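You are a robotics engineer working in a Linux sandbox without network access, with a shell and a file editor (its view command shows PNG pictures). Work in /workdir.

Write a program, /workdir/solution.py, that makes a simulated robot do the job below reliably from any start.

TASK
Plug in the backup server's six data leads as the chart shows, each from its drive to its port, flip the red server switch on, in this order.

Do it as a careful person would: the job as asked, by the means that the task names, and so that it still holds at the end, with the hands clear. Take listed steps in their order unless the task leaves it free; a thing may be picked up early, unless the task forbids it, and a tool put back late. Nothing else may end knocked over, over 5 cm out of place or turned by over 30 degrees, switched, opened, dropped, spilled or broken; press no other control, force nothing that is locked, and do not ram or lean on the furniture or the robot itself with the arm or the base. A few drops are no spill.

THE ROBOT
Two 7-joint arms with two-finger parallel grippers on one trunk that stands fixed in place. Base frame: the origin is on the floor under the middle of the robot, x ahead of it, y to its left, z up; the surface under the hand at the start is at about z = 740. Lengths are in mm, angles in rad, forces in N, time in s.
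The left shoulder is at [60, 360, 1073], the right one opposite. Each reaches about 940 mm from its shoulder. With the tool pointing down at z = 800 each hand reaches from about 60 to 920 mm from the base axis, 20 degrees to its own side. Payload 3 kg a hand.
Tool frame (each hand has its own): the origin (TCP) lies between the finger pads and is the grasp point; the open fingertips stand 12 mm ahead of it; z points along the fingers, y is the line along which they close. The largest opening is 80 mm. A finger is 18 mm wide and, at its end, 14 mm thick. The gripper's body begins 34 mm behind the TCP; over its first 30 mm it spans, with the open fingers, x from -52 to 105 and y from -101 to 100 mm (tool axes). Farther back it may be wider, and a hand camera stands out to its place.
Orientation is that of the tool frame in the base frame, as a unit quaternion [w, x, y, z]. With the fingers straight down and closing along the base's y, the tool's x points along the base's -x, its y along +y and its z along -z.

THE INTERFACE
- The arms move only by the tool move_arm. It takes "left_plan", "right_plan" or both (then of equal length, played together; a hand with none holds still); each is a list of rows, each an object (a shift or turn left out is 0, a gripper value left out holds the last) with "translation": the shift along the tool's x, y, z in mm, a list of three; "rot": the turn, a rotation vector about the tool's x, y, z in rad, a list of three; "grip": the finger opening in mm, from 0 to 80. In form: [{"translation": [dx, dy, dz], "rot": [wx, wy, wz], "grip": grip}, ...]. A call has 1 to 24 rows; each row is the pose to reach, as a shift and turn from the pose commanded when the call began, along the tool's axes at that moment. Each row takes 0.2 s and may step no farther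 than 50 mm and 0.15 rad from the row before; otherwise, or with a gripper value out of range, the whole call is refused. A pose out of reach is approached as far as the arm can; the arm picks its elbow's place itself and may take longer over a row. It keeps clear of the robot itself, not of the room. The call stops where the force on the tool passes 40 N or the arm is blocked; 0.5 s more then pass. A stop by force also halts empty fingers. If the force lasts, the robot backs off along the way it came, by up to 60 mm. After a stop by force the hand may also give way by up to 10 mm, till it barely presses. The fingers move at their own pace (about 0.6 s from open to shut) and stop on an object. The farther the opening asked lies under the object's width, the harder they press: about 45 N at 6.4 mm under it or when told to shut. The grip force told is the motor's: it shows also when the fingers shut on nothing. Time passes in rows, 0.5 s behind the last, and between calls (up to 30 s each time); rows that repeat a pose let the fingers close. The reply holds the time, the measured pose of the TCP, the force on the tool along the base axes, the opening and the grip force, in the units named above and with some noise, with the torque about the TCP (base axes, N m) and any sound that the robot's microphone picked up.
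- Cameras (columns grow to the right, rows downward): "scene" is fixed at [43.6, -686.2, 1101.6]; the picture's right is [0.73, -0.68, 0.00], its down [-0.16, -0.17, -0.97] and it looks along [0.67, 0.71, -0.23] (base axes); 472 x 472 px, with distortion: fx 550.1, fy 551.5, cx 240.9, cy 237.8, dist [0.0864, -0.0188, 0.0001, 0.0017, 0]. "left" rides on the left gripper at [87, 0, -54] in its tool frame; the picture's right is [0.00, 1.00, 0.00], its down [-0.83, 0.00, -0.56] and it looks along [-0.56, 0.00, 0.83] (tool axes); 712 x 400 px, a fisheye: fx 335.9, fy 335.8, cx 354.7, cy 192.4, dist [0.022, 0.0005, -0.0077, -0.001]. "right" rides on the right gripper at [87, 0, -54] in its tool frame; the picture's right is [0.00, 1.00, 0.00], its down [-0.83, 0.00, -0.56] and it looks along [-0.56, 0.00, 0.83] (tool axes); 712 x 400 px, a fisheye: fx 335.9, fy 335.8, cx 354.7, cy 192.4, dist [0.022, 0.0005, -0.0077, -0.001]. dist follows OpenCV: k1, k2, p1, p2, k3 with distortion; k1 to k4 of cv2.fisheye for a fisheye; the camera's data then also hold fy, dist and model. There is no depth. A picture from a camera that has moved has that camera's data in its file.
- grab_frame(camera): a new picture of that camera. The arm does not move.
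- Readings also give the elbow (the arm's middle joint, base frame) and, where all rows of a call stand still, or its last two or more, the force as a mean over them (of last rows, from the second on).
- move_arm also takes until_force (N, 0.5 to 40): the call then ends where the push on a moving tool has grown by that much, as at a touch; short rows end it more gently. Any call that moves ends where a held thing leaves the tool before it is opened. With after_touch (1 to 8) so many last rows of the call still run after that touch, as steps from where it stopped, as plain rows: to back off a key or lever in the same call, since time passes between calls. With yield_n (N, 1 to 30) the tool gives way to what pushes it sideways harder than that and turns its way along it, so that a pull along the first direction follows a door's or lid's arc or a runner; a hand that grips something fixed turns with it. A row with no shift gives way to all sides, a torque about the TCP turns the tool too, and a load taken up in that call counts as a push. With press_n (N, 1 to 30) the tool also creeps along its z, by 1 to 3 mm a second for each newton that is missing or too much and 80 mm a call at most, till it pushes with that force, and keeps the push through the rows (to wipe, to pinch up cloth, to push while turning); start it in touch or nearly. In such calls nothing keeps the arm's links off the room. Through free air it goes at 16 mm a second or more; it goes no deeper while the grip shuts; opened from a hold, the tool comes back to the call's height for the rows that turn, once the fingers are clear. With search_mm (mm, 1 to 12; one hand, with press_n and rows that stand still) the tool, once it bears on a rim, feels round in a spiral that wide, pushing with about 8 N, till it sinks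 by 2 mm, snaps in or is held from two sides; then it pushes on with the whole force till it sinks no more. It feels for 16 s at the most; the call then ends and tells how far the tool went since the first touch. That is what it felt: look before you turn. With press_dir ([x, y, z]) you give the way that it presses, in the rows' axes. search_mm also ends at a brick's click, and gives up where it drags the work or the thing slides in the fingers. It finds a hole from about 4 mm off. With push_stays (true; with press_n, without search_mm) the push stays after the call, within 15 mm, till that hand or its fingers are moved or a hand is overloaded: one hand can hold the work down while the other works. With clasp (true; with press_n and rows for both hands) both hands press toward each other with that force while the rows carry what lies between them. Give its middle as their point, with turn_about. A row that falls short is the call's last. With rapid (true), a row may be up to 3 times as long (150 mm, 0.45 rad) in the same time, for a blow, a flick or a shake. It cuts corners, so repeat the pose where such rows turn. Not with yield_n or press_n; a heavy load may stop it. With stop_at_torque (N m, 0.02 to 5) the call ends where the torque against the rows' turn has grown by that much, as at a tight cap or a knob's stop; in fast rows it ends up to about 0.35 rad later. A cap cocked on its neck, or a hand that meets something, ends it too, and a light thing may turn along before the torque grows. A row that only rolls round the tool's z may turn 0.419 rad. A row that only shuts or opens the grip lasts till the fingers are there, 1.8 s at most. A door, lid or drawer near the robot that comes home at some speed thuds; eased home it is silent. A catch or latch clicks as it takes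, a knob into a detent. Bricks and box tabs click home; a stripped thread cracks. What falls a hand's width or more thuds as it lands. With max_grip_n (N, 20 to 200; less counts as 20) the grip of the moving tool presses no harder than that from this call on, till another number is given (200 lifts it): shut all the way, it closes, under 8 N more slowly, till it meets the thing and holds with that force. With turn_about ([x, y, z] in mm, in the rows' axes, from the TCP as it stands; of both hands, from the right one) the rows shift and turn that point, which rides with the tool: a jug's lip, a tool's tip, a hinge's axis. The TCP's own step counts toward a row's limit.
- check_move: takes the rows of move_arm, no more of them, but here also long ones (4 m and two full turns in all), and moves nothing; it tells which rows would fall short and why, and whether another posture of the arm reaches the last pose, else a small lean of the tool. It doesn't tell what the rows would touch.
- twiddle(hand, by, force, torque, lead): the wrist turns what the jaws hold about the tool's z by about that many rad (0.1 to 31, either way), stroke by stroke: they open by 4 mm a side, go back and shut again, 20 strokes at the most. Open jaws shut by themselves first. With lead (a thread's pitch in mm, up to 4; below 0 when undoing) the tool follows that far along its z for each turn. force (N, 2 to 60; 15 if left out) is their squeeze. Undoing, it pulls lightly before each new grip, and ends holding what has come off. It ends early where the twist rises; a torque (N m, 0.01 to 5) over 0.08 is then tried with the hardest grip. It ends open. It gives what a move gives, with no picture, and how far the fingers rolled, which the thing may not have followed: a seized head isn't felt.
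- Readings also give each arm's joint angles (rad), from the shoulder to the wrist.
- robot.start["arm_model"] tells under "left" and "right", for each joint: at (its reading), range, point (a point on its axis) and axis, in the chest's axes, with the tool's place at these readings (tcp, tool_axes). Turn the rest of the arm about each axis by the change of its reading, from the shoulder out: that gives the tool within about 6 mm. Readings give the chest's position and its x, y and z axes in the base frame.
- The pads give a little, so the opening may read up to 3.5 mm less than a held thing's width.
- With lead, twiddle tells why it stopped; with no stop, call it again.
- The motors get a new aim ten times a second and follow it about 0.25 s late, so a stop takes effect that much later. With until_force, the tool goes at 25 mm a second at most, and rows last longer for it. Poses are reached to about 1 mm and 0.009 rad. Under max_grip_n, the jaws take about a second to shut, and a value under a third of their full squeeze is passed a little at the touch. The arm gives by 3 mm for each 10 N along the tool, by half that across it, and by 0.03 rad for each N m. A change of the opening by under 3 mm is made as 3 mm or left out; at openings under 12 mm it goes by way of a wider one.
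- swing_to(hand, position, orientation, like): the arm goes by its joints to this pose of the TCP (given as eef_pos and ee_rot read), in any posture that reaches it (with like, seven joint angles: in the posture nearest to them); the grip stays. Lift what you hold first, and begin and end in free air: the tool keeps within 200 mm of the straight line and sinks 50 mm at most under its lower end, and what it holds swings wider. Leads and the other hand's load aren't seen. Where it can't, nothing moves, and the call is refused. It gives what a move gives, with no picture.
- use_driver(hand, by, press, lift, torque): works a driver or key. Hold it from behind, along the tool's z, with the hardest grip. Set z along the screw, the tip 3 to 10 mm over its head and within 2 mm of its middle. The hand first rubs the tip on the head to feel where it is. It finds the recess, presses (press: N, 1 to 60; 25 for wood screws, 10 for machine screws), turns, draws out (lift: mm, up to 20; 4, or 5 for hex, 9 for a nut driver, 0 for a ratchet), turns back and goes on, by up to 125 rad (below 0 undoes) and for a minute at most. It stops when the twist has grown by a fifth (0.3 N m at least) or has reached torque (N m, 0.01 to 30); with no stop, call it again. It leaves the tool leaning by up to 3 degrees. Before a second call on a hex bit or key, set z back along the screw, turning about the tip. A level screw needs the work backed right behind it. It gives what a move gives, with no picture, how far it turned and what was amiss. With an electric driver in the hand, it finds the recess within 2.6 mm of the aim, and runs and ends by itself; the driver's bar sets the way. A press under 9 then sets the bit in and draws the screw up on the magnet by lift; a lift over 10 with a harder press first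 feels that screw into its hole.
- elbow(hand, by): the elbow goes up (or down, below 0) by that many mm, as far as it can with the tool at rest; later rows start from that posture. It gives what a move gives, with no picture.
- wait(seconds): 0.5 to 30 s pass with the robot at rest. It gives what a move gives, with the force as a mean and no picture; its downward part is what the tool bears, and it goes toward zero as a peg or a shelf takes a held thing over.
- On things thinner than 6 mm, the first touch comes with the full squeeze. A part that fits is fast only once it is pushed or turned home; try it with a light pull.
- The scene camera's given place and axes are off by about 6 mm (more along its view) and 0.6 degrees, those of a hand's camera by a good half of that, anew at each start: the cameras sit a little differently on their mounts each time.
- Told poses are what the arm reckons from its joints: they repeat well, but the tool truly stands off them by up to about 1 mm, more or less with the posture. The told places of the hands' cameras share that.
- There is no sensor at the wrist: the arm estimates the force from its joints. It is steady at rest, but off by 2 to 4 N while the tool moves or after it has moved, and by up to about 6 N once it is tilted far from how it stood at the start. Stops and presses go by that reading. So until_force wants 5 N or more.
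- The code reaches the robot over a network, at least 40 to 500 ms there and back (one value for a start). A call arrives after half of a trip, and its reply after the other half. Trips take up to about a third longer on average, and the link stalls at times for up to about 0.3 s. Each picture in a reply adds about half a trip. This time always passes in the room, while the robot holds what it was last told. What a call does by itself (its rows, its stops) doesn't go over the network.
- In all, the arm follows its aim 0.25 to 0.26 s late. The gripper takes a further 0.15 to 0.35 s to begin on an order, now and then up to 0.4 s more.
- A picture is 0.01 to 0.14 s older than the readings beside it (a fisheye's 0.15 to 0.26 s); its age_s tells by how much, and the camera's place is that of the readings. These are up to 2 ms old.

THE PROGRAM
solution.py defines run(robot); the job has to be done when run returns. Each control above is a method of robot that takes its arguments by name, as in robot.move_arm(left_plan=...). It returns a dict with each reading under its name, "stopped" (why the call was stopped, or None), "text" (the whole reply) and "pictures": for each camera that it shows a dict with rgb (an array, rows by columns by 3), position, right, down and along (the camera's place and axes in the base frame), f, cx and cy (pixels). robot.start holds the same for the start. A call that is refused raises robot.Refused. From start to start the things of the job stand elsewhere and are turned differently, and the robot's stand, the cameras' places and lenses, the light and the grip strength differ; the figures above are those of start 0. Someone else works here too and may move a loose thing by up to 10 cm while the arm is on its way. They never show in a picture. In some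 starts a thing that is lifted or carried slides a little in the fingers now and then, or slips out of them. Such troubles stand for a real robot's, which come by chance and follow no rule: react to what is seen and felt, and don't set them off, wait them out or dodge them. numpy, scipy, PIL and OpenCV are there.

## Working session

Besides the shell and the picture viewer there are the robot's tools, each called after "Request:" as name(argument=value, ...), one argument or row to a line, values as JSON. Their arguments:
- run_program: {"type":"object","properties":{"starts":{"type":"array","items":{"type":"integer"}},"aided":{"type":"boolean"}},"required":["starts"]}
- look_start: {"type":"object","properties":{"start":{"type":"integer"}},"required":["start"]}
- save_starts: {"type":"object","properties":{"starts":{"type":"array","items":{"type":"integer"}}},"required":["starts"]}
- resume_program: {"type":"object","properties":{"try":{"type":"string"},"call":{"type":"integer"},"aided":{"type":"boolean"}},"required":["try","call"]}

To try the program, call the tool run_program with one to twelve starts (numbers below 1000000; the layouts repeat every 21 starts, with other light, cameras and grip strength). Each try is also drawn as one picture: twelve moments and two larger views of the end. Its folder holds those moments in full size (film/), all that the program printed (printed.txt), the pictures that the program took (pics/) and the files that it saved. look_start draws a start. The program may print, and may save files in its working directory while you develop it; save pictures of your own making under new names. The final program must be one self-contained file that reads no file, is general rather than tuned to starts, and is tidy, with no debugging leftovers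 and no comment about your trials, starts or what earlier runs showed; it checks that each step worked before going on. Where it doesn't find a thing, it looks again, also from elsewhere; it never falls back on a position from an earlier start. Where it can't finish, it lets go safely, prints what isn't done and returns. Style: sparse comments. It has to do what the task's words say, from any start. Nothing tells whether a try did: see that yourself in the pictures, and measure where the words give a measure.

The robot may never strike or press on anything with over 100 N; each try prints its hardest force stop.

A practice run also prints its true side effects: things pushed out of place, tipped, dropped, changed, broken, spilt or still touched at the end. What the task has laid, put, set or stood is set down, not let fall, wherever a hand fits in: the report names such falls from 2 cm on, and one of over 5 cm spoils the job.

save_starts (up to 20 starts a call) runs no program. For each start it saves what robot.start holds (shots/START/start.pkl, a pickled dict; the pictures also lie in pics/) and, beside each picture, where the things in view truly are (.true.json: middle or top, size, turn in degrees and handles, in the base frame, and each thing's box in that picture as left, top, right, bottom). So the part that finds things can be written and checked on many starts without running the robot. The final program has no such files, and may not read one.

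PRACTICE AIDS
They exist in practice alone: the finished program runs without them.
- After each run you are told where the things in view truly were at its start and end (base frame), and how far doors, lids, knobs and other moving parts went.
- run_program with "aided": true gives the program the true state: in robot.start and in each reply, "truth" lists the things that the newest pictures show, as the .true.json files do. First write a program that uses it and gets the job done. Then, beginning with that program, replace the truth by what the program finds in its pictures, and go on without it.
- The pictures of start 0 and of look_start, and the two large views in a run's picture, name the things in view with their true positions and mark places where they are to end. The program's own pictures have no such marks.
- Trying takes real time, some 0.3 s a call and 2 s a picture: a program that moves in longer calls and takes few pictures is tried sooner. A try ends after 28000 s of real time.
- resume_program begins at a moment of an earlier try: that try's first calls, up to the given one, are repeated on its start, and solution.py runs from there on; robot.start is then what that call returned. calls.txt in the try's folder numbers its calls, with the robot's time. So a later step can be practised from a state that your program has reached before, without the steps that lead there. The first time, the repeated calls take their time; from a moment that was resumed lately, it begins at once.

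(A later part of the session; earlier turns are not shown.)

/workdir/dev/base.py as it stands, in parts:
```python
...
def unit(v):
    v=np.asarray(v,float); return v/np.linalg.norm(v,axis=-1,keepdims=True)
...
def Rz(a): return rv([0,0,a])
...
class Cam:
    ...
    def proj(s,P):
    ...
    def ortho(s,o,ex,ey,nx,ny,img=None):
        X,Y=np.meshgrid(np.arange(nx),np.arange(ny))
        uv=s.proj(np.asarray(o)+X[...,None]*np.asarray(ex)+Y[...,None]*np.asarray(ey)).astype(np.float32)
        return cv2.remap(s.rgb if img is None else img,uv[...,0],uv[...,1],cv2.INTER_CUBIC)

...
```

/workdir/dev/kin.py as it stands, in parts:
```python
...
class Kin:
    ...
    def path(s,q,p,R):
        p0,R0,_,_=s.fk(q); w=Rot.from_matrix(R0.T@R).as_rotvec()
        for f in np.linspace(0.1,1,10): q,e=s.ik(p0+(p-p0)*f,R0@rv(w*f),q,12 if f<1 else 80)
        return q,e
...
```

```bash
cd /workdir; cat dev/kin.py; cat dev/ba.py; cat dev/fitmodel.py; cat dev/mont.py; cat dev/chartpos.py
```

```text
import sys; sys.path.insert(0,'/workdir/dev')
from base import *
class Kin:
    def __init__(s,m,chest):
        s.q0=np.array(m['at']); s.rng=np.array(m['range']); s.pt=np.array(m['point'])+chest; s.ax=unit(np.array(m['axis']))
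        s.tcp=np.array(m['tcp'])+chest; s.R=np.array(m['tool_axes']).T
    def fk(s,q):
        R=np.eye(3); t=np.zeros(3); P=[];A=[]
        Rs=Rot.from_rotvec(s.ax*(q-s.q0)[:,None]).as_matrix()
        for i in range(7):
            P.append(R@s.pt[i]+t); A.append(R@s.ax[i]); t=t+R@(s.pt[i]-Rs[i]@s.pt[i]); R=R@Rs[i]
        return R@s.tcp+t,R@s.R,np.array(P),np.array(A)
    def ik(s,p,R,q,n=80):
        q=np.array(q,float)
        for i in range(n):
            p1,R1,P,A=s.fk(q); e=np.r_[p-p1,300*Rot.from_matrix(R@R1.T).as_rotvec()]
            if np.linalg.norm(e)<0.3: break
            J=np.vstack([np.cross(A,p1-P).T,300*A.T]); e2=e*min(1,80/np.linalg.norm(e))
            dq=J.T@np.linalg.solve(J@J.T+200*np.eye(6),e2)
            q=np.clip(q+dq,s.rng[:,0]+.03,s.rng[:,1]-.03)
        return q,np.linalg.norm(e)
    def path(s,q,p,R):
        p0,R0,_,_=s.fk(q); w=Rot.from_matrix(R0.T@R).as_rotvec()
        for f in np.linspace(0.1,1,10): q,e=s.ik(p0+(p-p0)*f,R0@rv(w*f),q,12 if f<1 else 80)
        return q,e
if __name__=='__main__':
    st=pickle.load(open('shots/0/start.pkl','rb'))
    K={h:Kin(st['arm_model'][h],np.array(st['chest position'])) for h in('left','right')}
    th=np.radians(48)
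    def lean(side): # hand leans toward horizontal 'side', camera below
        return frame(-np.sin(th)*side+[0,0,-np.cos(th)],side)
    np.set_printoptions(precision=2,suppress=True,linewidth=150)
    for x,y,yaw in [(638,38,0),(488,62,4),(512,-8,-4),(658,-84,-14),(670,-108,10),(598,-120,-2),(690,60,10),(690,-130,-10)]:
        Rs=Rz(np.radians(yaw)); o=np.array([x,y,0.]); print(x,y,yaw)
        for d,pt in ((1,1),(2,3),(3,0),(4,5),(5,2),(6,4)):
            D,P=('left','right') if d<=3 else ('right','left'); sg=1 if d<=3 else -1
            p=o+Rs@[138,140-40*d,890]; q,e=K[D].path(K[D].q0,p,lean(Rs[:,1]*sg))
            p=o+Rs@[0,100-40*pt,800]; q2,e2=K[P].path(K[P].q0,p,lean(-Rs[:,0]))
            print('  ',d,D,round(e),q,'|',round(e2),q2)
import sys; sys.path.insert(0,'/workdir/dev')
from base import *
from scipy.optimize import least_squares
import copy
def corrected(c,x):
    d=copy.copy(c); d.pos=c.pos+c.R@x[:3]; d.R=c.R@rv(x[3:6]); return d
def calib(cams,o,z,nx,ny,s=0.4):
    sift=cv2.SIFT_create(contrastThreshold=0.02); F=[]
    for c in cams:
        im=c.ortho([o[0],o[1],z],[0,-s,0],[-s,0,0],nx,ny)
        k,d=sift.detectAndCompute(cv2.cvtColor(im,cv2.COLOR_RGB2GRAY),None)
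        P=np.array([[o[0]-p.pt[1]*s,o[1]-p.pt[0]*s,z] for p in k]); F.append((P,d))
    M=[]
    for i in range(len(cams)):
        for j in range(i):
            for a,b in cv2.BFMatcher().knnMatch(F[i][1],F[j][1],k=2):
                P,Q=F[i][0][a.queryIdx],F[j][0][a.trainIdx]
                if a.distance<0.7*b.distance and np.linalg.norm(P-Q)<10: M.append((i,j,cams[i].proj(P),cams[j].proj(Q)))
    I=np.array([m[0] for m in M]);J=np.array([m[1] for m in M]);U=np.array([m[2] for m in M]);V=np.array([m[3] for m in M])
    def res(x):
        cs=[corrected(c,x) for c in cams]; A=np.zeros((len(M),3));B=A.copy()
        for k,c in enumerate(cs):
            A[I==k]=c.onz(U[I==k],x[6]); B[J==k]=c.onz(V[J==k],x[6])
        return np.r_[(A-B)[:,:2].ravel()/0.4,x[:3]/3,x[3:6]/0.006]
    r=least_squares(res,np.r_[np.zeros(6),z],loss='cauchy',x_scale=[1,1,1,.01,.01,.01,1])
    print(len(M),r.x.round(4),np.median(abs(r.fun))*0.4)
    return r.x
if __name__=='__main__':
    L=lambda n:Cam(pickle.load(open(f'runs/004_start0/{n}.pkl','rb'))['pic'])
    names=['top','pF','pD','pA','d1','d4','d6','obl','obl2','side']
    cams=[L(n) for n in names]
    x=calib(cams,[690,160],766,620,260)
    np.save('dev/x0.npy',x)
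    c=corrected(L('d4'),x)
    s=0.25
    a=c.ortho([720,190,x[6]],[0,-s,0],[-s,0,0],1280,800)
    c=corrected(L('top'),x)
    b=c.ortho([840,190,855],[0,-s,0],[-s,0,0],1280,560)
    im=np.vstack([b,a]); im=(255*(im/255.)**0.6).astype(np.uint8)
    cv2.imwrite('v/a.png',im[:,:,::-1])
import sys; sys.path.insert(0,'/workdir/dev')
from ba import *
from scipy.ndimage import map_coordinates, gaussian_filter
np.set_printoptions(precision=2,suppress=True,linewidth=150)
def rect(c,e1,e2,n=4):
    # points, inward directions
    c,e1,e2=map(lambda v:np.array(v,float),(c,e1,e2)); t=np.linspace(-.7,.7,n)[:,None]
    P=np.vstack([c+e1+t*e2,c-e1+t*e2,c+e2+t*e1,c-e2+t*e1])
    I=np.repeat(unit([-e1,e1,-e2,e2]),n,0); T=np.repeat(unit([e2,e2,e1,e1]),n,0)
    return P,I,T,unit(np.cross(e1,e2))
names='zl ul lu lv zp ru rv zd ud du dv us uf zf fz fv zs pu0 pu1 pv'.split()
m0=np.array([769,-30,12,11,780,7.3,3.3,856,105,11,10,138,93,835,13,10,856,-46,54,130.])
def model(m):
    d=dict(zip(names,m)); out=[]
    for k in range(6):
        v=100-40*k
        out+=[(rect([d['ul'],v,d['zl']],[d['lu'],0,0],[0,d['lv'],0]),0),(rect([0,v,d['zp']],[d['ru'],0,0],[0,d['rv'],0]),1),
              (rect([d['ud'],v,d['zd']],[d['du'],0,0],[0,d['dv'],0]),0),(rect([d['us'],v,d['zs']],[d['ru'],0,0],[0,d['rv'],0]),1),
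              (rect([d['uf'],v,d['zf']],[0,0,d['fz']],[0,d['fv'],0]),0)]
    return [np.vstack([o[0][i] for o in out]) for i in range(3)]+[np.repeat([o[0][3] for o in out],16,0),np.repeat([o[1] for o in out],16)]
def go(run,ids,pose):
    D=[pickle.load(open(f'{run}/{n}.pkl','rb')) for n in ids]; C=[Cam(d['pic']) for d in D]; H=[int(n[0]=='l') for n in ids]
    G=[gaussian_filter(np.sqrt(c.rgb.min(2).astype(float)),0.6) for c in C]
    n=len(C); x=np.r_[pose,m0,np.zeros(12),np.zeros(6*n)]; nm=len(m0)
    def cam(x,i): return corrected(corrected(C[i],x[3+nm+6*H[i]:9+nm+6*H[i]]),x[15+nm+6*i:21+nm+6*i])
    def world(x):
        P,I,T,N,K=model(x[3:3+nm]); R=Rz(x[2]); return P@R.T+[x[0],x[1],0],I@R.T,T@R.T,N@R.T,K
    x0=x.copy(); sig=np.r_[20,20,.1,np.full(nm,4.),[3,3,3,.006,.006,.006]*2,[.5,.5,.5,.002,.002,.002]*n]
    for rad in (9,7,5,4,3,2.5,2,2):
        P,I,T,N,K=world(x); obs=[]
        for i in range(n):
            c=cam(x,i); uv=c.proj(P); t=unit(c.proj(P+T*.5)-uv); nn=np.c_[-t[:,1],t[:,0]]; sg=((c.proj(P+I*.5)-uv)*nn).sum(1); nn*=np.sign(sg)[:,None]
            s=np.arange(-rad-1.5,rad+1.51,.25); S=uv[:,None]+s[None,:,None]*nn[:,None]
            pr=np.mean([map_coordinates(G[i],[S[...,1]+k*t[:,1:2],S[...,0]+k*t[:,0:1]],order=1,mode='nearest') for k in(-1,0,1)],0)
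            e=pr[:,10:-2]-pr[:,2:-10]; r=2*pr[:,6:-6]-pr[:,12:]-pr[:,:-12]; resp=np.where(K[:,None]==0,e,r*1.5)
            j=resp.argmax(1); a=resp.max(1); face=(unit(c.pos-P)*N).sum(1)
            ok=(a>1.5)&(j>0)&(j<resp.shape[1]-1)&(face>.3)&(uv>5).all(1)&(uv<[707,395]).all(1)
            if rad>4: ok&=K==0
            obs.append((ok,uv[ok]+s[6:-6][j[ok]][:,None]*nn[ok],nn[ok]))
        def res(x):
            P=world(x)[0]
            return np.concatenate([((cam(x,i).proj(P[o])-u)*nn).sum(1)/.4 for i,(o,u,nn) in enumerate(obs)])
        r=res(x); 
        for it in range(3):
            J=np.array([(res(x+np.eye(len(x))[k]*sig[k]*.01)-r)/.01 for k in range(len(x))]).T if it==0 else J
            w=1/(1+(r/max(1,rad/2))**2)*0.2
            x=x-sig*np.linalg.solve(J.T@(J*w[:,None])+np.eye(len(x)),J.T@(w*r)+(x-x0)/sig); r=res(x)
        print(rad,len(r),np.median(abs(r))*.4)
    print(x[:3],dict(zip(names,x[3:3+nm].round(2).tolist()))); print(x[3+nm:15+nm].reshape(2,6)*[1,1,1,1e3,1e3,1e3]); print(x[15+nm:].reshape(-1,6)*[1,1,1,1e3,1e3,1e3])
    pickle.dump((x[:3],{n:cam(x,i) for i,n in enumerate(ids)}),open('dev/cams17.pkl','wb'))
if __name__=='__main__':
    go('runs/007_start17',[f'r{i}' for i in range(14)]+[f'l{i}' for i in range(5)],[618,-58,np.radians(6)])
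import sys,pickle,cv2,numpy as np
out=sys.argv[1]; cols=int(sys.argv[2]); ims=[]
for f in sys.argv[3:]:
    im=pickle.load(open(f,'rb'))['pic']['rgb'][::-1,::-1,::-1].copy() if f.endswith('pkl') else cv2.imread(f)
    if im.shape[:2]!=(400,712):
        s=400/im.shape[0]; im=cv2.resize(im,None,fx=s,fy=s); c=np.zeros((400,712,3),np.uint8); c[:,:min(712,im.shape[1])]=im[:400,:712]; im=c
    cv2.putText(im,f.split('/')[-1],(5,20),0,0.6,(0,255,255),2); ims.append(im)
while len(ims)%cols: ims.append(np.zeros_like(ims[0]))
cv2.imwrite(out,np.vstack([np.hstack(ims[i:i+cols]) for i in range(0,len(ims),cols)]))
import sys; sys.path.insert(0,'/workdir/dev')
from base import *
S=np.load('dev/servers.npy')
# plane sweep for the purple and blue bars
for i in range(20):
    st=pickle.load(open(f'shots/{i}/start.pkl','rb')); cams=[Cam(p) for p in st['pictures'].values()]
    o=np.r_[S[i][:2],0]; Rs=Rz(np.radians(S[i][2]))
    g=np.stack(np.meshgrid(np.arange(170,480,3),np.arange(-300,300,4),np.arange(790,1000,3),indexing='ij'),-1).reshape(-1,3)
    P=o+g@Rs.T; out=[]
    for lo,hi in ((125,150),):
        sc=np.zeros(len(P))
        for c in cams:
            hsv=cv2.cvtColor(c.rgb,cv2.COLOR_RGB2HSV); m=((hsv[...,0]>lo)&(hsv[...,0]<hi)&(hsv[...,1]>90)&(hsv[...,2]>40)).astype(np.uint8)
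            m=cv2.morphologyEx(m,cv2.MORPH_CLOSE,np.ones((7,7)))
            uv=np.round(c.proj(P)).astype(int); ok=(uv[:,0]>=0)&(uv[:,1]>=0)&(uv[:,0]<m.shape[1])&(uv[:,1]<m.shape[0])
            sc[ok]+=m[uv[ok,1],uv[ok,0]]
        k=sc==sc.max(); print(i,S[i],sc.max(),k.sum(),np.percentile(g[k],[5,50,95],axis=0).T.round().tolist())
```

View /workdir/start0/pics/000_scene.png

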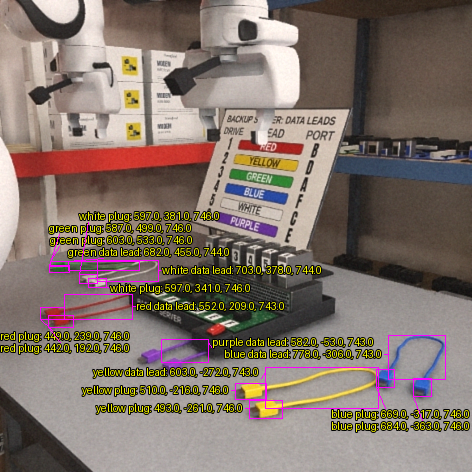

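```bash
cd /workdir; ls runs/007_start17 runs/006_start0 runs/005_start0 runs/004_start0; python dev/mont.py v/a.png 2 runs/007_start17/r{0,2,5,7,9,12}.pkl; cat dev/ex4.py
```

```text
runs/004_start0:
calls.txt
d1.pkl
d4.pkl
d6.pkl
film
film.png
obl.pkl
obl2.pkl
pA.pkl
pD.pkl
pF.pkl
pics
plug.pkl
plug2.pkl
plug3.pkl
printed.txt
side.pkl
solution.py
sw.pkl
sw2.pkl
top.pkl

runs/005_start0:
back150_l.pkl
back150_r.pkl
back150_s.pkl
calls.txt
end_l.pkl
end_r.pkl
end_s.pkl
film
film.png
g_l.pkl
g_r.pkl
g_s.pkl
h0_l.pkl
h0_r.pkl
h0_s.pkl
h1_l.pkl
h1_r.pkl
h1_s.pkl
h2_l.pkl
h2_r.pkl
h2_s.pkl
pics
printed.txt
solution.py
up150_l.pkl
up150_r.pkl
up150_s.pkl
z100_l.pkl
z100_r.pkl
z100_s.pkl
z180_l.pkl
z180_r.pkl
z180_s.pkl
z300_l.pkl
z300_r.pkl
z300_s.pkl
z400_l.pkl
z400_r.pkl
z400_s.pkl
z40_l.pkl
z40_r.pkl
z40_s.pkl

runs/006_start0:
a0.pkl
a1.pkl
a10.pkl
a11.pkl
a12.pkl
a13.pkl
a2.pkl
a3.pkl
a4.pkl
a5.pkl
a6.pkl
a7.pkl
a8.pkl
a9.pkl
b0.pkl
b1.pkl
b2.pkl
b3.pkl
c0.pkl
c1.pkl
c10.pkl
c11.pkl
c12.pkl
c13.pkl
c2.pkl
c3.pkl
c4.pkl
c5.pkl
c6.pkl
c7.pkl
c8.pkl
c9.pkl
calls.txt
d0.pkl
d1.pkl
d2.pkl
d3.pkl
film
film.png
pics
printed.txt
solution.py

runs/007_start17:
calls.txt
film
film.png
l0.pkl
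l1.pkl
l2.pkl
l3.pkl
l4.pkl
pics
printed.txt
r0.pkl
r1.pkl
r10.pkl
r11.pkl
r12.pkl
r13.pkl
r2.pkl
r3.pkl
r4.pkl
r5.pkl
r6.pkl
r7.pkl
r8.pkl
r9.pkl
solution.py
def run(robot):
    b=Bot(robot)
    o=np.array([618,-58,0.]); Rs=Rz(np.radians(6))
    W=lambda p:o+Rs@np.array(p,float)
    b.move('left',[400,420,1100])
    views=[([-150,-60,1050],[250,-60,950]),([-100,-250,1050],[250,-80,950]),([-100,100,1050],[250,-60,950]),([-20,-60,1000],[120,-60,850]),
           ([30,-40,1010],[110,-40,850]),([20,50,1000],[110,50,850]),([-80,0,930],[10,0,770]),([-70,-90,890],[-10,-90,770]),([-70,70,890],[-10,70,770]),
           ([-200,0,900],[50,0,790]),([-160,-110,870],[-80,-115,780]),([-90,-260,900],[-60,-110,780]),([60,-290,950],[100,-110,810]),([130,-260,1000],[140,-60,850])]
    for i,(e,t) in enumerate(views):
        p,R=cam_pose(W(e),W(t),[0,0,1])
        q=b.cmd['right'][0]; b.move('right',[q[0]-20,q[1],max(q[2],p[2],950)])
        b.move('right',[p[0]-20,p[1],max(q[2],p[2],950)],R)
        b.move('right',p,R,hold=2); d=b.snap('right',f'r{i}'); print(i,p.round(),d['right_eef_pos'])
    b.move('right',b.cmd['right'][0]+[-50,0,60]); b.move('right',[400,-420,1100],DOWN)
    for i,(e,t) in enumerate([([-150,60,1050],[250,-30,950]),([-20,60,1000],[120,50,850]),([-80,20,930],[10,20,770]),([60,290,950],[100,110,810]),([-90,260,900],[-20,110,780])]):
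        p,R=cam_pose(W(e),W(t),[0,0,1])
        q=b.cmd['left'][0]; b.move('left',[q[0]-20,q[1],max(q[2],p[2],950)])
        b.move('left',[p[0]-20,p[1],max(q[2],p[2],950)],R)
        b.move('left',p,R,hold=2); d=b.snap('left',f'l{i}'); print(i,p.round(),d['left_eef_pos'])
    r=robot.check_move(left_plan=[{'translation':[0,0,-100]},{'translation':[-900,0,-100]}]); print(r)
```

View /workdir/v/a.png

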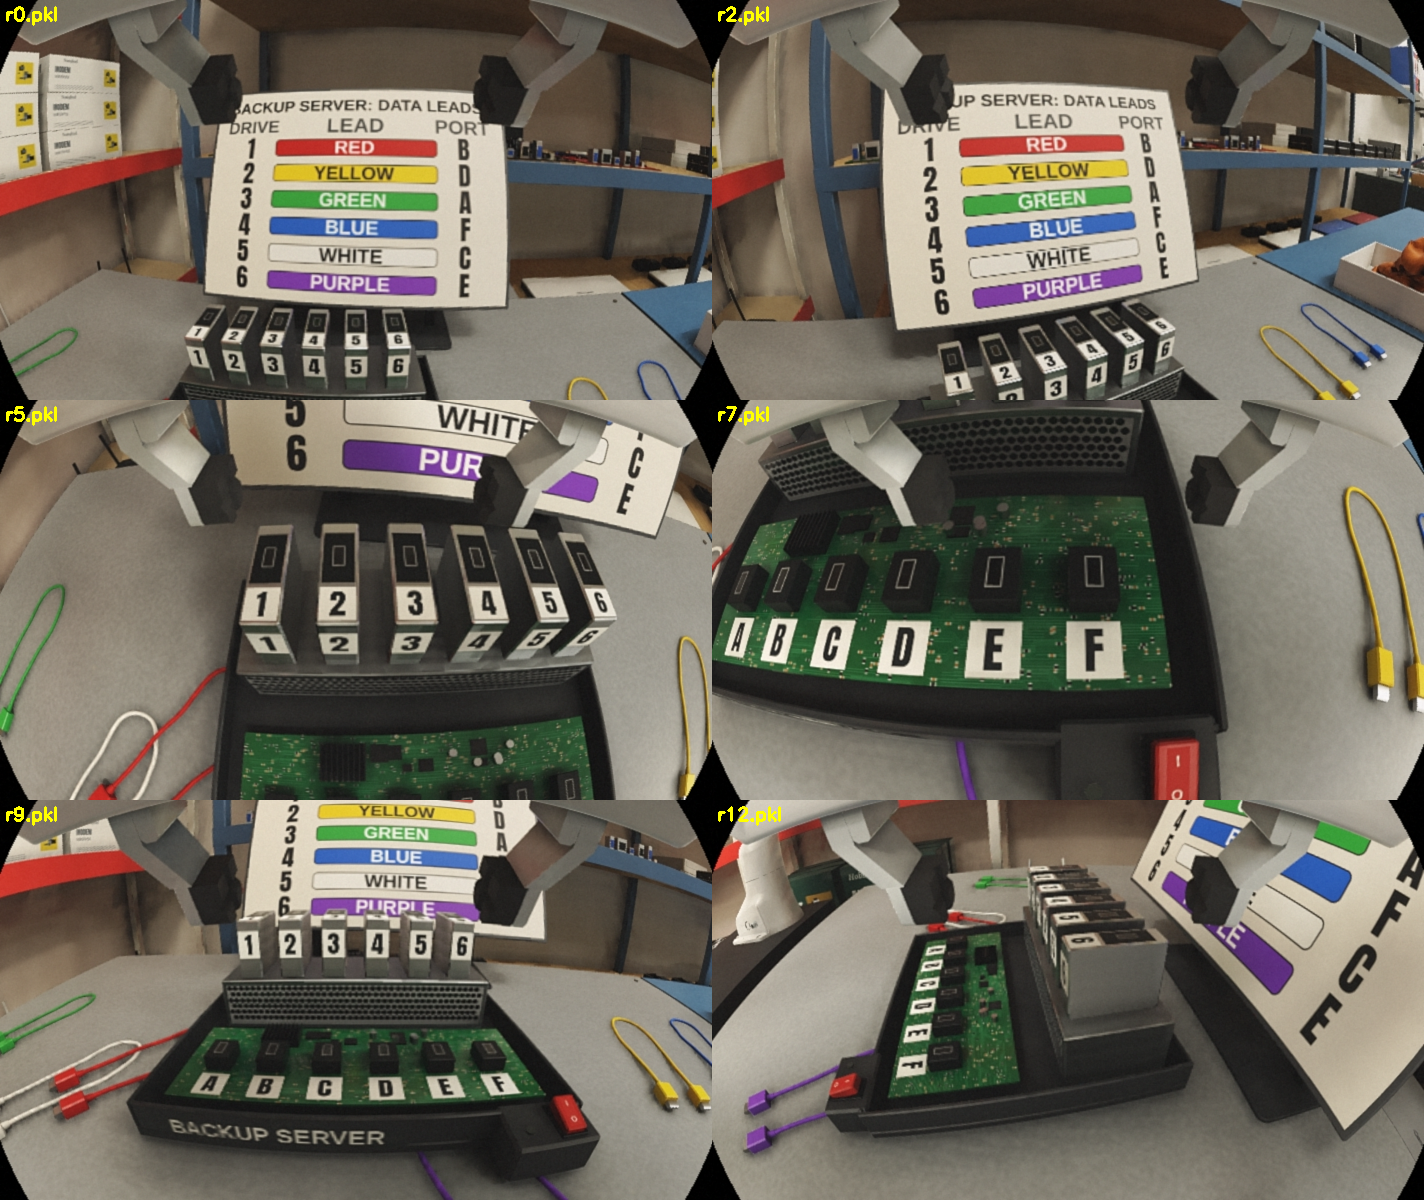

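```bash
cd /workdir; cat > dev/m1.py <<'E'
import sys; sys.path.insert(0,'/workdir/dev')
from ba import *
pose,C=pickle.load(open('dev/cams17.pkl','rb'))
o=np.r_[pose[:2],0]; Rs=Rz(pose[2])
sift=cv2.SIFT_create(contrastThreshold=0.02)
names=['r0','r1','r2','l0','r3']
F={}
for n in names:
    c=C[n]; im=c.ortho(o+Rs@[340,150,1150],Rs@[0,-.8,0],Rs@[-.27,0,-.75],560,480)
    k,d=sift.detectAndCompute(cv2.cvtColor(im,cv2.COLOR_RGB2GRAY),None)
    P=np.array([o+Rs@[340,150,1150]+Rs@[0,-.8,0]*p.pt[0]+Rs@[-.27,0,-.75]*p.pt[1] for p in k]); F[n]=(unit(P-c.pos),d)
pts=[]
for a,b in (('r1','r2'),('r0','r1'),('r0','r2'),('r1','l0'),('r0','l0')):
    for m,m2 in cv2.BFMatcher().knnMatch(F[a][1],F[b][1],k=2):
        if m.distance<.7*m2.distance:
            d1,d2=F[a][0][m.queryIdx],F[b][0][m.trainIdx]
            t=np.linalg.lstsq(np.c_[d1,-d2],C[b].pos-C[a].pos,rcond=None)[0]
            p,q=C[a].pos+d1*t[0],C[b].pos+d2*t[1]
            if np.linalg.norm(p-q)<2: pts.append(((p+q)/2-o)@Rs)
pts=np.array(pts); pts=pts[(pts[:,0]>200)&(pts[:,0]<400)&(pts[:,2]>830)]
r=least_squares(lambda x:pts[:,0]-x[0]-x[1]*pts[:,1]-x[2]*(pts[:,2]-900),[250,0,.3],loss='cauchy')
print(len(pts),r.x,np.median(abs(r.fun)))
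x=r.x; ey=unit([x[1],1,0]); ez=unit([x[2],0,1]); ez=unit(ez-ey*(ez@ey))
O=np.array([x[0],0,900])+ey*150+ez*250
im=C['r0'].ortho(o+Rs@O,Rs@-ey*.5,Rs@-ez*.5,1000,800)
print('origin',O,'ey',ey,'ez',ez)
cv2.imwrite('v/a.png',im[:,:,::-1])
E
python dev/m1.py; python dev/mont.py v/b.png 2 runs/005_start0/{h0_l,h1_l,h2_l,h0_s,h1_s,h2_s}.pkl
```

```text
1668 [2.64656501e+02 9.97641822e-02 4.03620881e-01] 0.5054040386422542
origin [ 372.25996415  140.00964721 1131.98877861] ey [0.09927139 0.9950604  0.        ] ez [ 0.37085102 -0.03699765  0.92795511]
```

View /workdir/v/a.png

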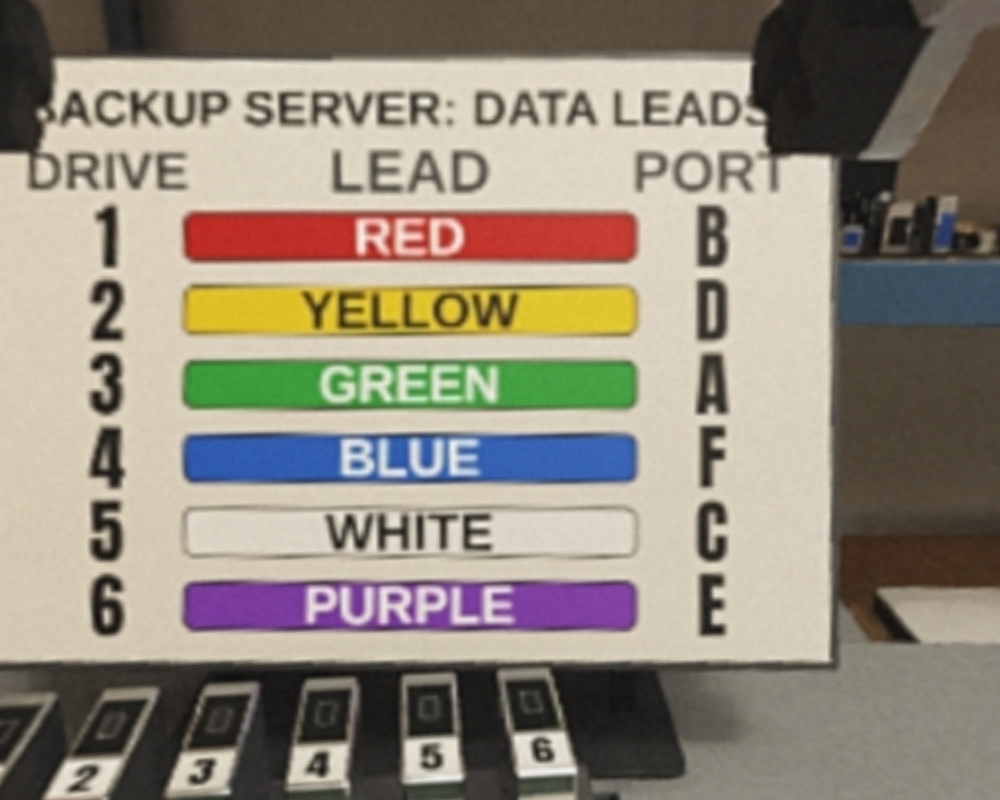

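View /workdir/v/b.png

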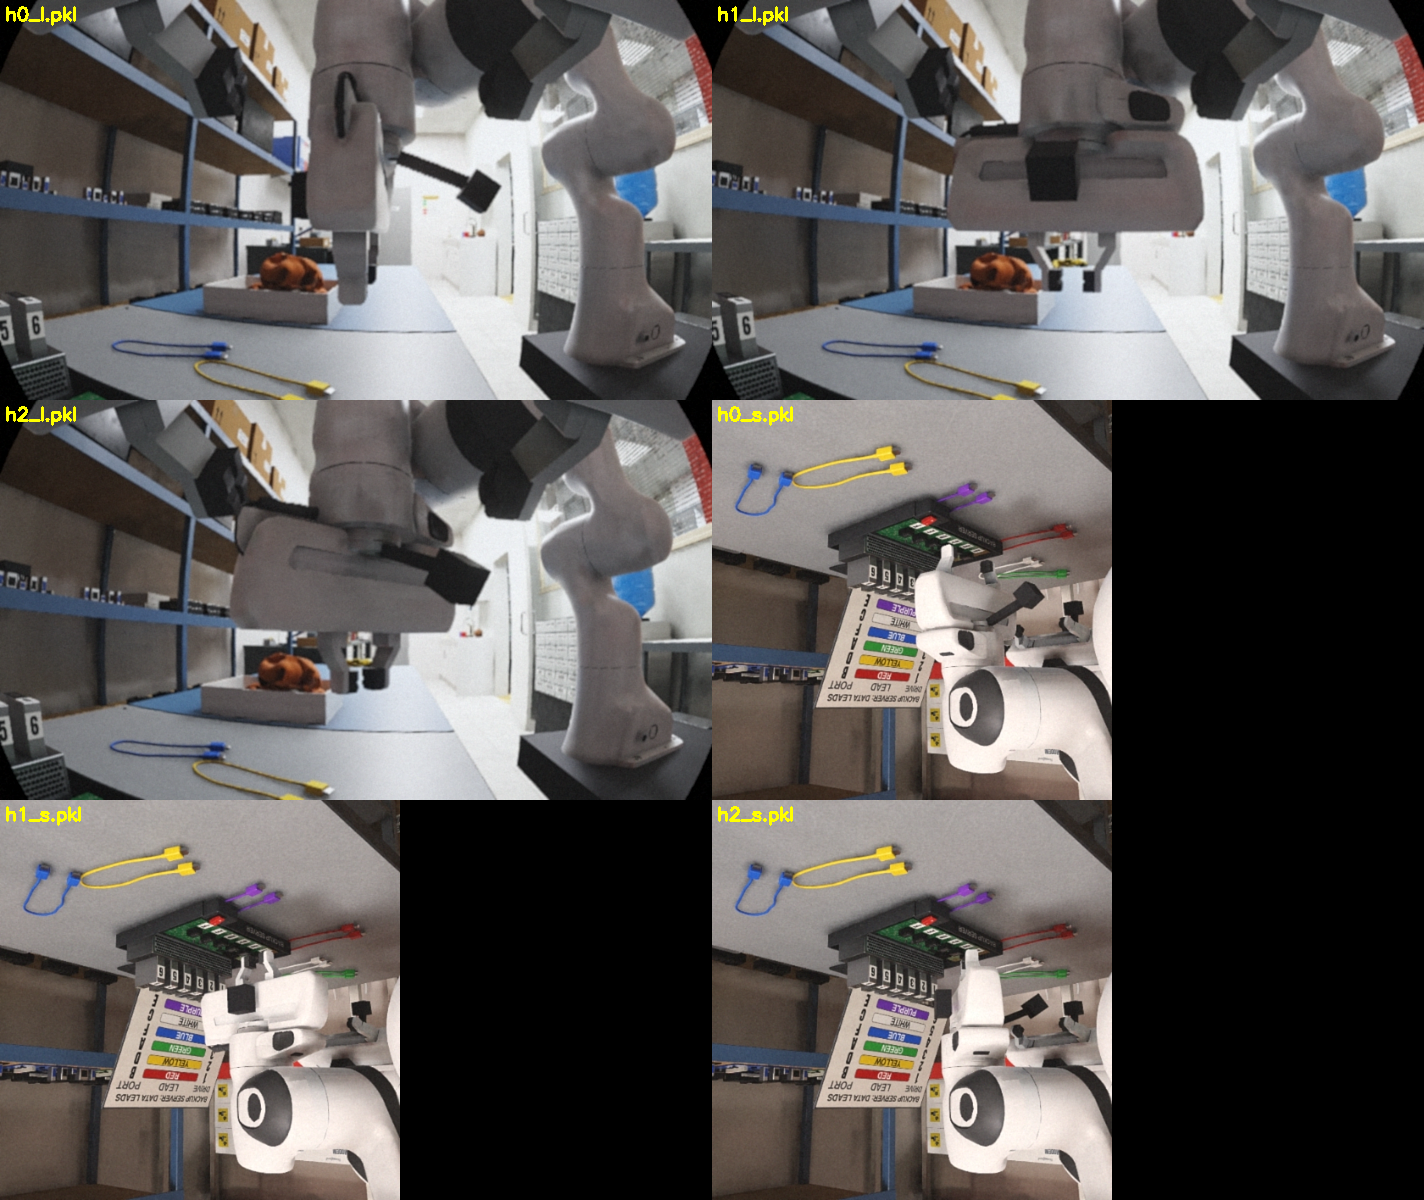

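```bash
cd /workdir; cat > dev/m2.py <<'E'
import sys; sys.path.insert(0,'/workdir/dev')
from kin import *
from scipy.optimize import minimize
from scipy.ndimage import map_coordinates, gaussian_filter
S=np.load('dev/servers.npy')
hue={0:0,1:25,2:63,3:108,5:138}
A=np.linspace(-125,125,26); 
def pts(x,k,b):
    R=Rz(x[2]); ez=R@[np.sin(.384),0,np.cos(.384)]; ey=R[:,1]
    return np.array([x[0],x[1],851.])+A[:,None]*ey+ez*(37*(5-k)+b)
np.set_printoptions(precision=1,suppress=True,linewidth=150)
out=[]
for i in range(20):
    st=pickle.load(open(f'shots/{i}/start.pkl','rb')); cams=[Cam(p) for p in st['pictures'].values()]
    M=[]
    for c in cams:
        hsv=cv2.cvtColor(c.rgb,cv2.COLOR_RGB2HSV).astype(int)
        M.append({k:((abs((hsv[...,0]-h+90)%180-90)<12)&(hsv[...,1]>100)&(hsv[...,2]>40)).astype(np.float32) for k,h in hue.items()})
    def sc(x,MM):
        t=0
        for c,m in zip(cams,MM):
            for k in hue:
                P=np.vstack([pts(x,k,b) for b in(-9,9,-18,18)]); uv=c.proj(P); w=np.r_[np.tile(np.where(abs(A)<113,1,-1),2),np.full(52,-.5)]
                t+=(map_coordinates(m[k],uv.T[::-1],order=1)*w).sum()
        return -t
    MB=[{k:gaussian_filter(v,2) for k,v in m.items()} for m in M]
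    g=[(x,y,0) for x in range(700,1050,15) for y in range(-400,400,25)]
    x=min(g,key=lambda x:sc(x,MB))
    r=minimize(sc,x,args=(MB,),method='Nelder-Mead',options={'initial_simplex':np.array(x)+np.r_[np.zeros((1,3)),np.diag([10,10,.05])]})
    x=r.x; o=np.r_[S[i][:2],0]; Rs=Rz(np.radians(S[i][2])); n=Rz(x[2])@[-np.cos(.384),0,np.sin(.384)]
    cl=[]
    for v in (125,45,-45,-125):
        p=o+Rs@[238,v,890]-[x[0],x[1],851]; cl.append(p@n if abs(p@Rz(x[2])[:,1])<215 else 999)
    print(i,S[i],x*[1,1,57.3],round(r.fun),np.array(cl)); out.append(x)
np.save('dev/charts.npy',out)
E
time python dev/m2.py
```

```text
0 [638  38   0] [891.3 202.7  -5. ] -110 [ 25.5  19.   11.6 999. ]
1 [622  22   6] [855.5  66.5   1.6] -247 [21.  15.4  9.   3.4]
2 [614 -72   0] [899.7   4.6  -2. ] -98 [60.4 57.8 54.8 52.2]
3 [620 -88  -2] [853.8 -99.2  -2.2] -143 [11.3 11.1 10.8 10.6]
4 [584 -88 -12] [ 886.8 -236.4    7.5] -300 [999.   53.1  80.9 105.6]
5 [618 -64  -2] [ 851.  -117.8    1. ] -142 [ 3.2  7.1 11.5 15.5]
6 [ 568 -102    6] [ 841.1 -180.9   -2.2] -165 [999.   57.9  46.1  35.5]
7 [616 -54   2] [ 918.5 -123.8    1.2] -155 [74.5 73.5 72.4 71.5]
8 [488  62   4] [804.7 -56.7  14. ] -205 [999.   48.4  62.9  75.7]
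9 [658 -84 -14] [913.7 -74.2   0.4] -192 [ 9.2 27.7 48.5 66.9]
10 [620 -92   4] [ 842.3 -104.1    4.8] -163 [-3.3 -2.2 -1.   0. ]
11 [512  -8  -4] [787.1 136.2  -1. ] -321 [ 40.9  44.7  49.1 999. ]
12 [558 -54  -4] [780.1  23.4   1.9] -242 [ -8.6  -1.    7.5 999. ]
13 [668 -72  -2] [ 896.6 -110.8   -2.1] -249 [7.3 7.2 7.  6.9]
14 [ 670 -108   10] [ 917.3 -104.7    1.6] -165 [42.5 31.7 19.5  8.7]
15 [ 598 -120   -2] [ 843.4 -147.5   -2.4] -206 [23.1 22.6 22.1 21.6]
16 [556 -78   4] [843.4  17.3   5.7] -174 [64.5 66.7 69.3 71.5]
17 [618 -58   6] [856.3 -86.5  -0. ] -190 [28.3 20.5 11.7  3.9]
18 [578 -66   2] [867.4 -92.3  -3.2] -200 [74.7 67.9 60.4 53.6]
19 [628 -68  -6] [ 943.8 -105.    -4.2] -170 [85.  87.3 89.9 92.2]
real	0m27.159s
user	0m27.090s
sys	0m0.176s
```

```bash
cd /workdir; python - <<'E'
import sys; sys.path.insert(0,'dev')
from base import *
import json,glob
for i in range(20):
    t=json.load(open(glob.glob(f'shots/{i}/**/*scene.true.json',recursive=True)[0]))
    t=t if isinstance(t,list) else t.get('things',t)
    st=pickle.load(open(f'shots/{i}/start.pkl','rb'))
    print(i,sorted({x['centre'][2] for x in t if 'plug' in x['name']}),st['chest position'],st['left_eef_pos'],st['right_eef_pos'])
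E
cat dev/ex3.py; python dev/mont.py v/b.png 2 runs/006_start0/{a13,b0,b1,b2,b3,d2}.pkl runs/004_start0/plug{2,3}.pkl
```

```text
0 [746.0] [-0.1, 0.1, 1073.1] [596.7, 335.9, 1063.3] [569.8, -122.4, 1074.3]
1 [746.0] [0.0, -0.1, 1072.9] [574.9, 350.6, 1137.1] [678.7, -155.2, 1113.4]
2 [746.0] [-0.0, -0.2, 1073.1] [590.0, 194.2, 1084.6] [528.9, -255.5, 1062.5]
3 [746.0] [-0.1, 0.0, 1073.0] [640.9, 163.2, 1055.5] [551.3, -285.7, 1054.6]
4 [746.0] [0.2, 0.0, 1072.9] [665.3, 162.4, 1138.2] [591.0, -327.0, 1098.9]
5 [746.0] [-0.1, 0.1, 1073.1] [552.1, 268.1, 1039.9] [478.3, -210.1, 1136.7]
6 [746.0] [0.2, 0.3, 1072.8] [489.6, 162.7, 1037.0] [453.9, -299.8, 1066.3]
7 [746.0] [0.0, 0.1, 1073.1] [501.7, 154.2, 1109.5] [511.4, -254.3, 1084.0]
8 [746.0] [0.0, -0.1, 1073.0] [517.2, 370.9, 1076.8] [478.8, -76.4, 1034.2]
9 [746.0] [0.0, -0.0, 1073.1] [581.2, 215.1, 1030.9] [559.6, -303.3, 1138.0]
10 [746.0] [-0.1, -0.0, 1072.8] [529.7, 182.4, 1064.0] [569.1, -302.5, 1067.2]
11 [746.0] [0.1, 0.1, 1073.0] [490.1, 241.6, 1127.5] [624.3, -182.5, 1136.8]
12 [746.0] [-0.1, -0.2, 1073.1] [589.0, 236.1, 1068.3] [525.7, -188.0, 1130.5]
13 [746.0] [0.0, -0.2, 1072.9] [625.9, 276.1, 1089.9] [532.0, -232.6, 1132.7]
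14 [746.0] [-0.2, 0.0, 1073.0] [631.3, 142.2, 1137.8] [577.5, -358.0, 1075.1]
15 [746.0, 747.0] [-0.0, -0.0, 1072.9] [592.3, 210.4, 1126.5] [561.3, -341.4, 1082.2]
16 [746.0] [0.1, 0.0, 1073.1] [530.4, 164.0, 1121.9] [477.0, -218.5, 1096.8]
17 [746.0] [-0.1, -0.1, 1072.8] [518.2, 261.6, 1080.8] [524.7, -177.0, 1088.2]
18 [746.0] [0.0, -0.2, 1072.9] [602.6, 223.4, 1119.9] [613.6, -268.9, 1098.3]
19 [746.0] [0.1, 0.1, 1073.0] [504.5, 182.7, 1062.2] [476.8, -218.3, 1123.8]
def run(robot):
    b=Bot(robot)
    def watch(n,k,dt=0.0):
        t0=None
        for i in range(k):
            if dt: b.last=robot.wait(seconds=dt)
            d=b.snap('left',f'{n}{i}')
            ts=[t for t in d['truth'] if t['name']=='yellow plug']
            t=min(ts,key=lambda t:t['centre'][2]) if ts else None
            print(n,i,b.last['time'],t and (t['centre'],t['yaw'],t['tilt']))
    a=np.array([np.cos(np.radians(158)),np.sin(np.radians(158)),0]); c=np.array([510,-216,746.])-1.5*a
    R=frame([0,0,-1],a)
    p,Rl=cam_pose([400,170,980],[420,-20,850],[0,0,1]); b.move('left',p,Rl)
    b.move('right',c+[0,0,60],R,grip=36)
    b.move('right',c+[0,0,8],R,step=15)
    b.move('right',b.cmd['right'][0],R,grip=0,hold=4)
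    b.move('right',c+[-60,0,200],R,step=25)
    b.move('right',[430,-200,1200],R,step=25)
    b.move('right',[430,-130,1200],Rz(np.pi/2)@DOWN,step=25)
    watch('a',14,0.5)
    watch('b',4,3)
    b.move('right',[430,-90,1200],step=45)
    watch('c',14,0.5)
    b.move('right',[430,-130,1200],Rz(np.pi/2+0.8)@DOWN,step=25)
    watch('d',4,2)
```

View /workdir/v/b.png

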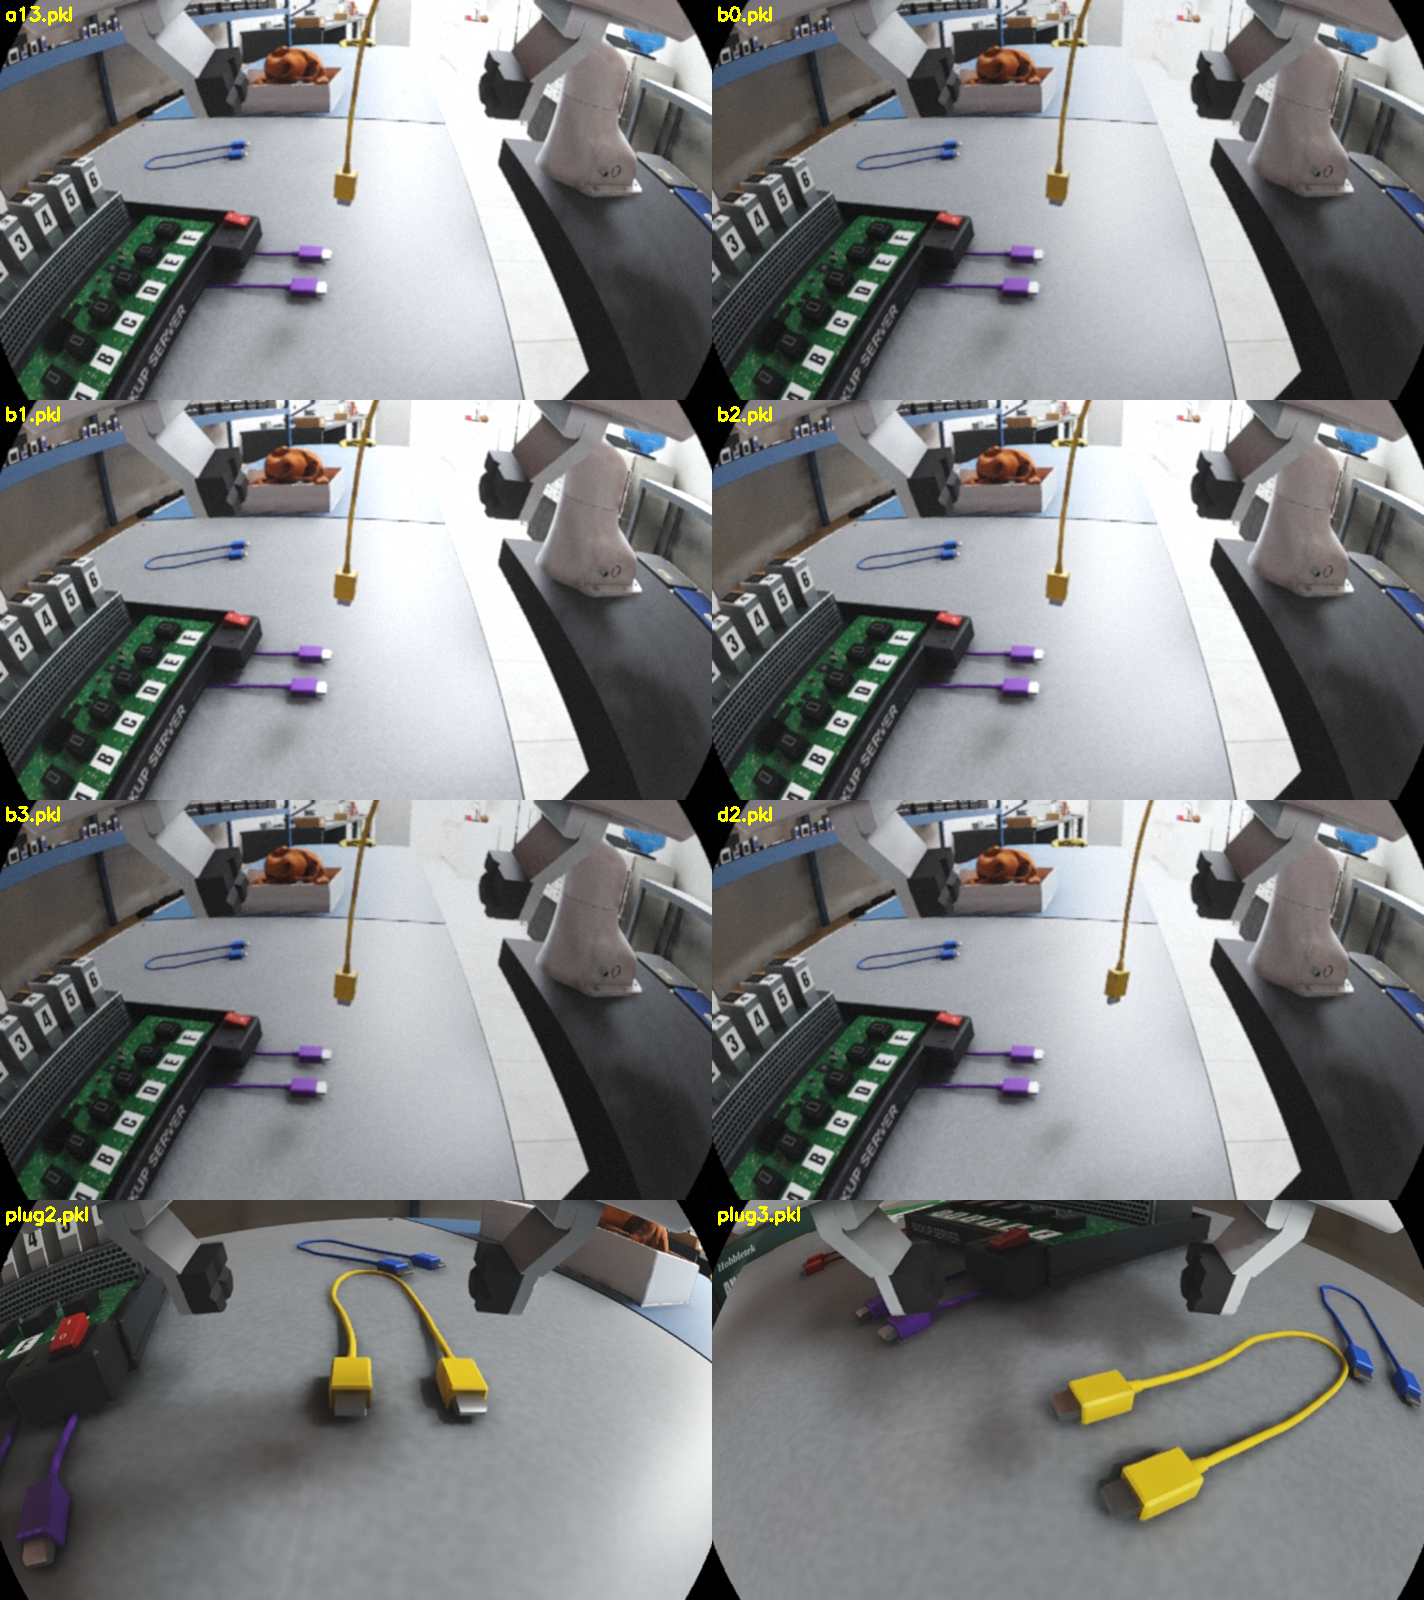

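```bash
cd /workdir; cat > dev/m3.py <<'E'
import sys; sys.path.insert(0,'/workdir/dev')
from ba import *
pose,C=pickle.load(open('dev/cams17.pkl','rb'))
o=np.r_[pose[:2],0]; Rs=Rz(pose[2])
ims=[]
for n in ('r7','r10','r11','r9'):
    c=C[n]; u=c.proj(o+Rs@[-82,-112,775]).astype(int); r=90
    im=cv2.getRectSubPix(c.rgb,(2*r+1,2*r+1),tuple(map(float,u)))
    im=cv2.resize((255*(im/255.)**.5).astype(np.uint8),None,fx=4,fy=4,interpolation=cv2.INTER_CUBIC)[::-1,::-1].copy()
    ims.append(im); print(n,u)
cv2.imwrite('v/a.png',np.vstack([np.hstack(ims[:2]),np.hstack(ims[2:])])[:,:,::-1])
E
python dev/m3.py
```

```text
r7 [287  11]
r10 [360 181]
r11 [383 175]
r9 [160  74]
```

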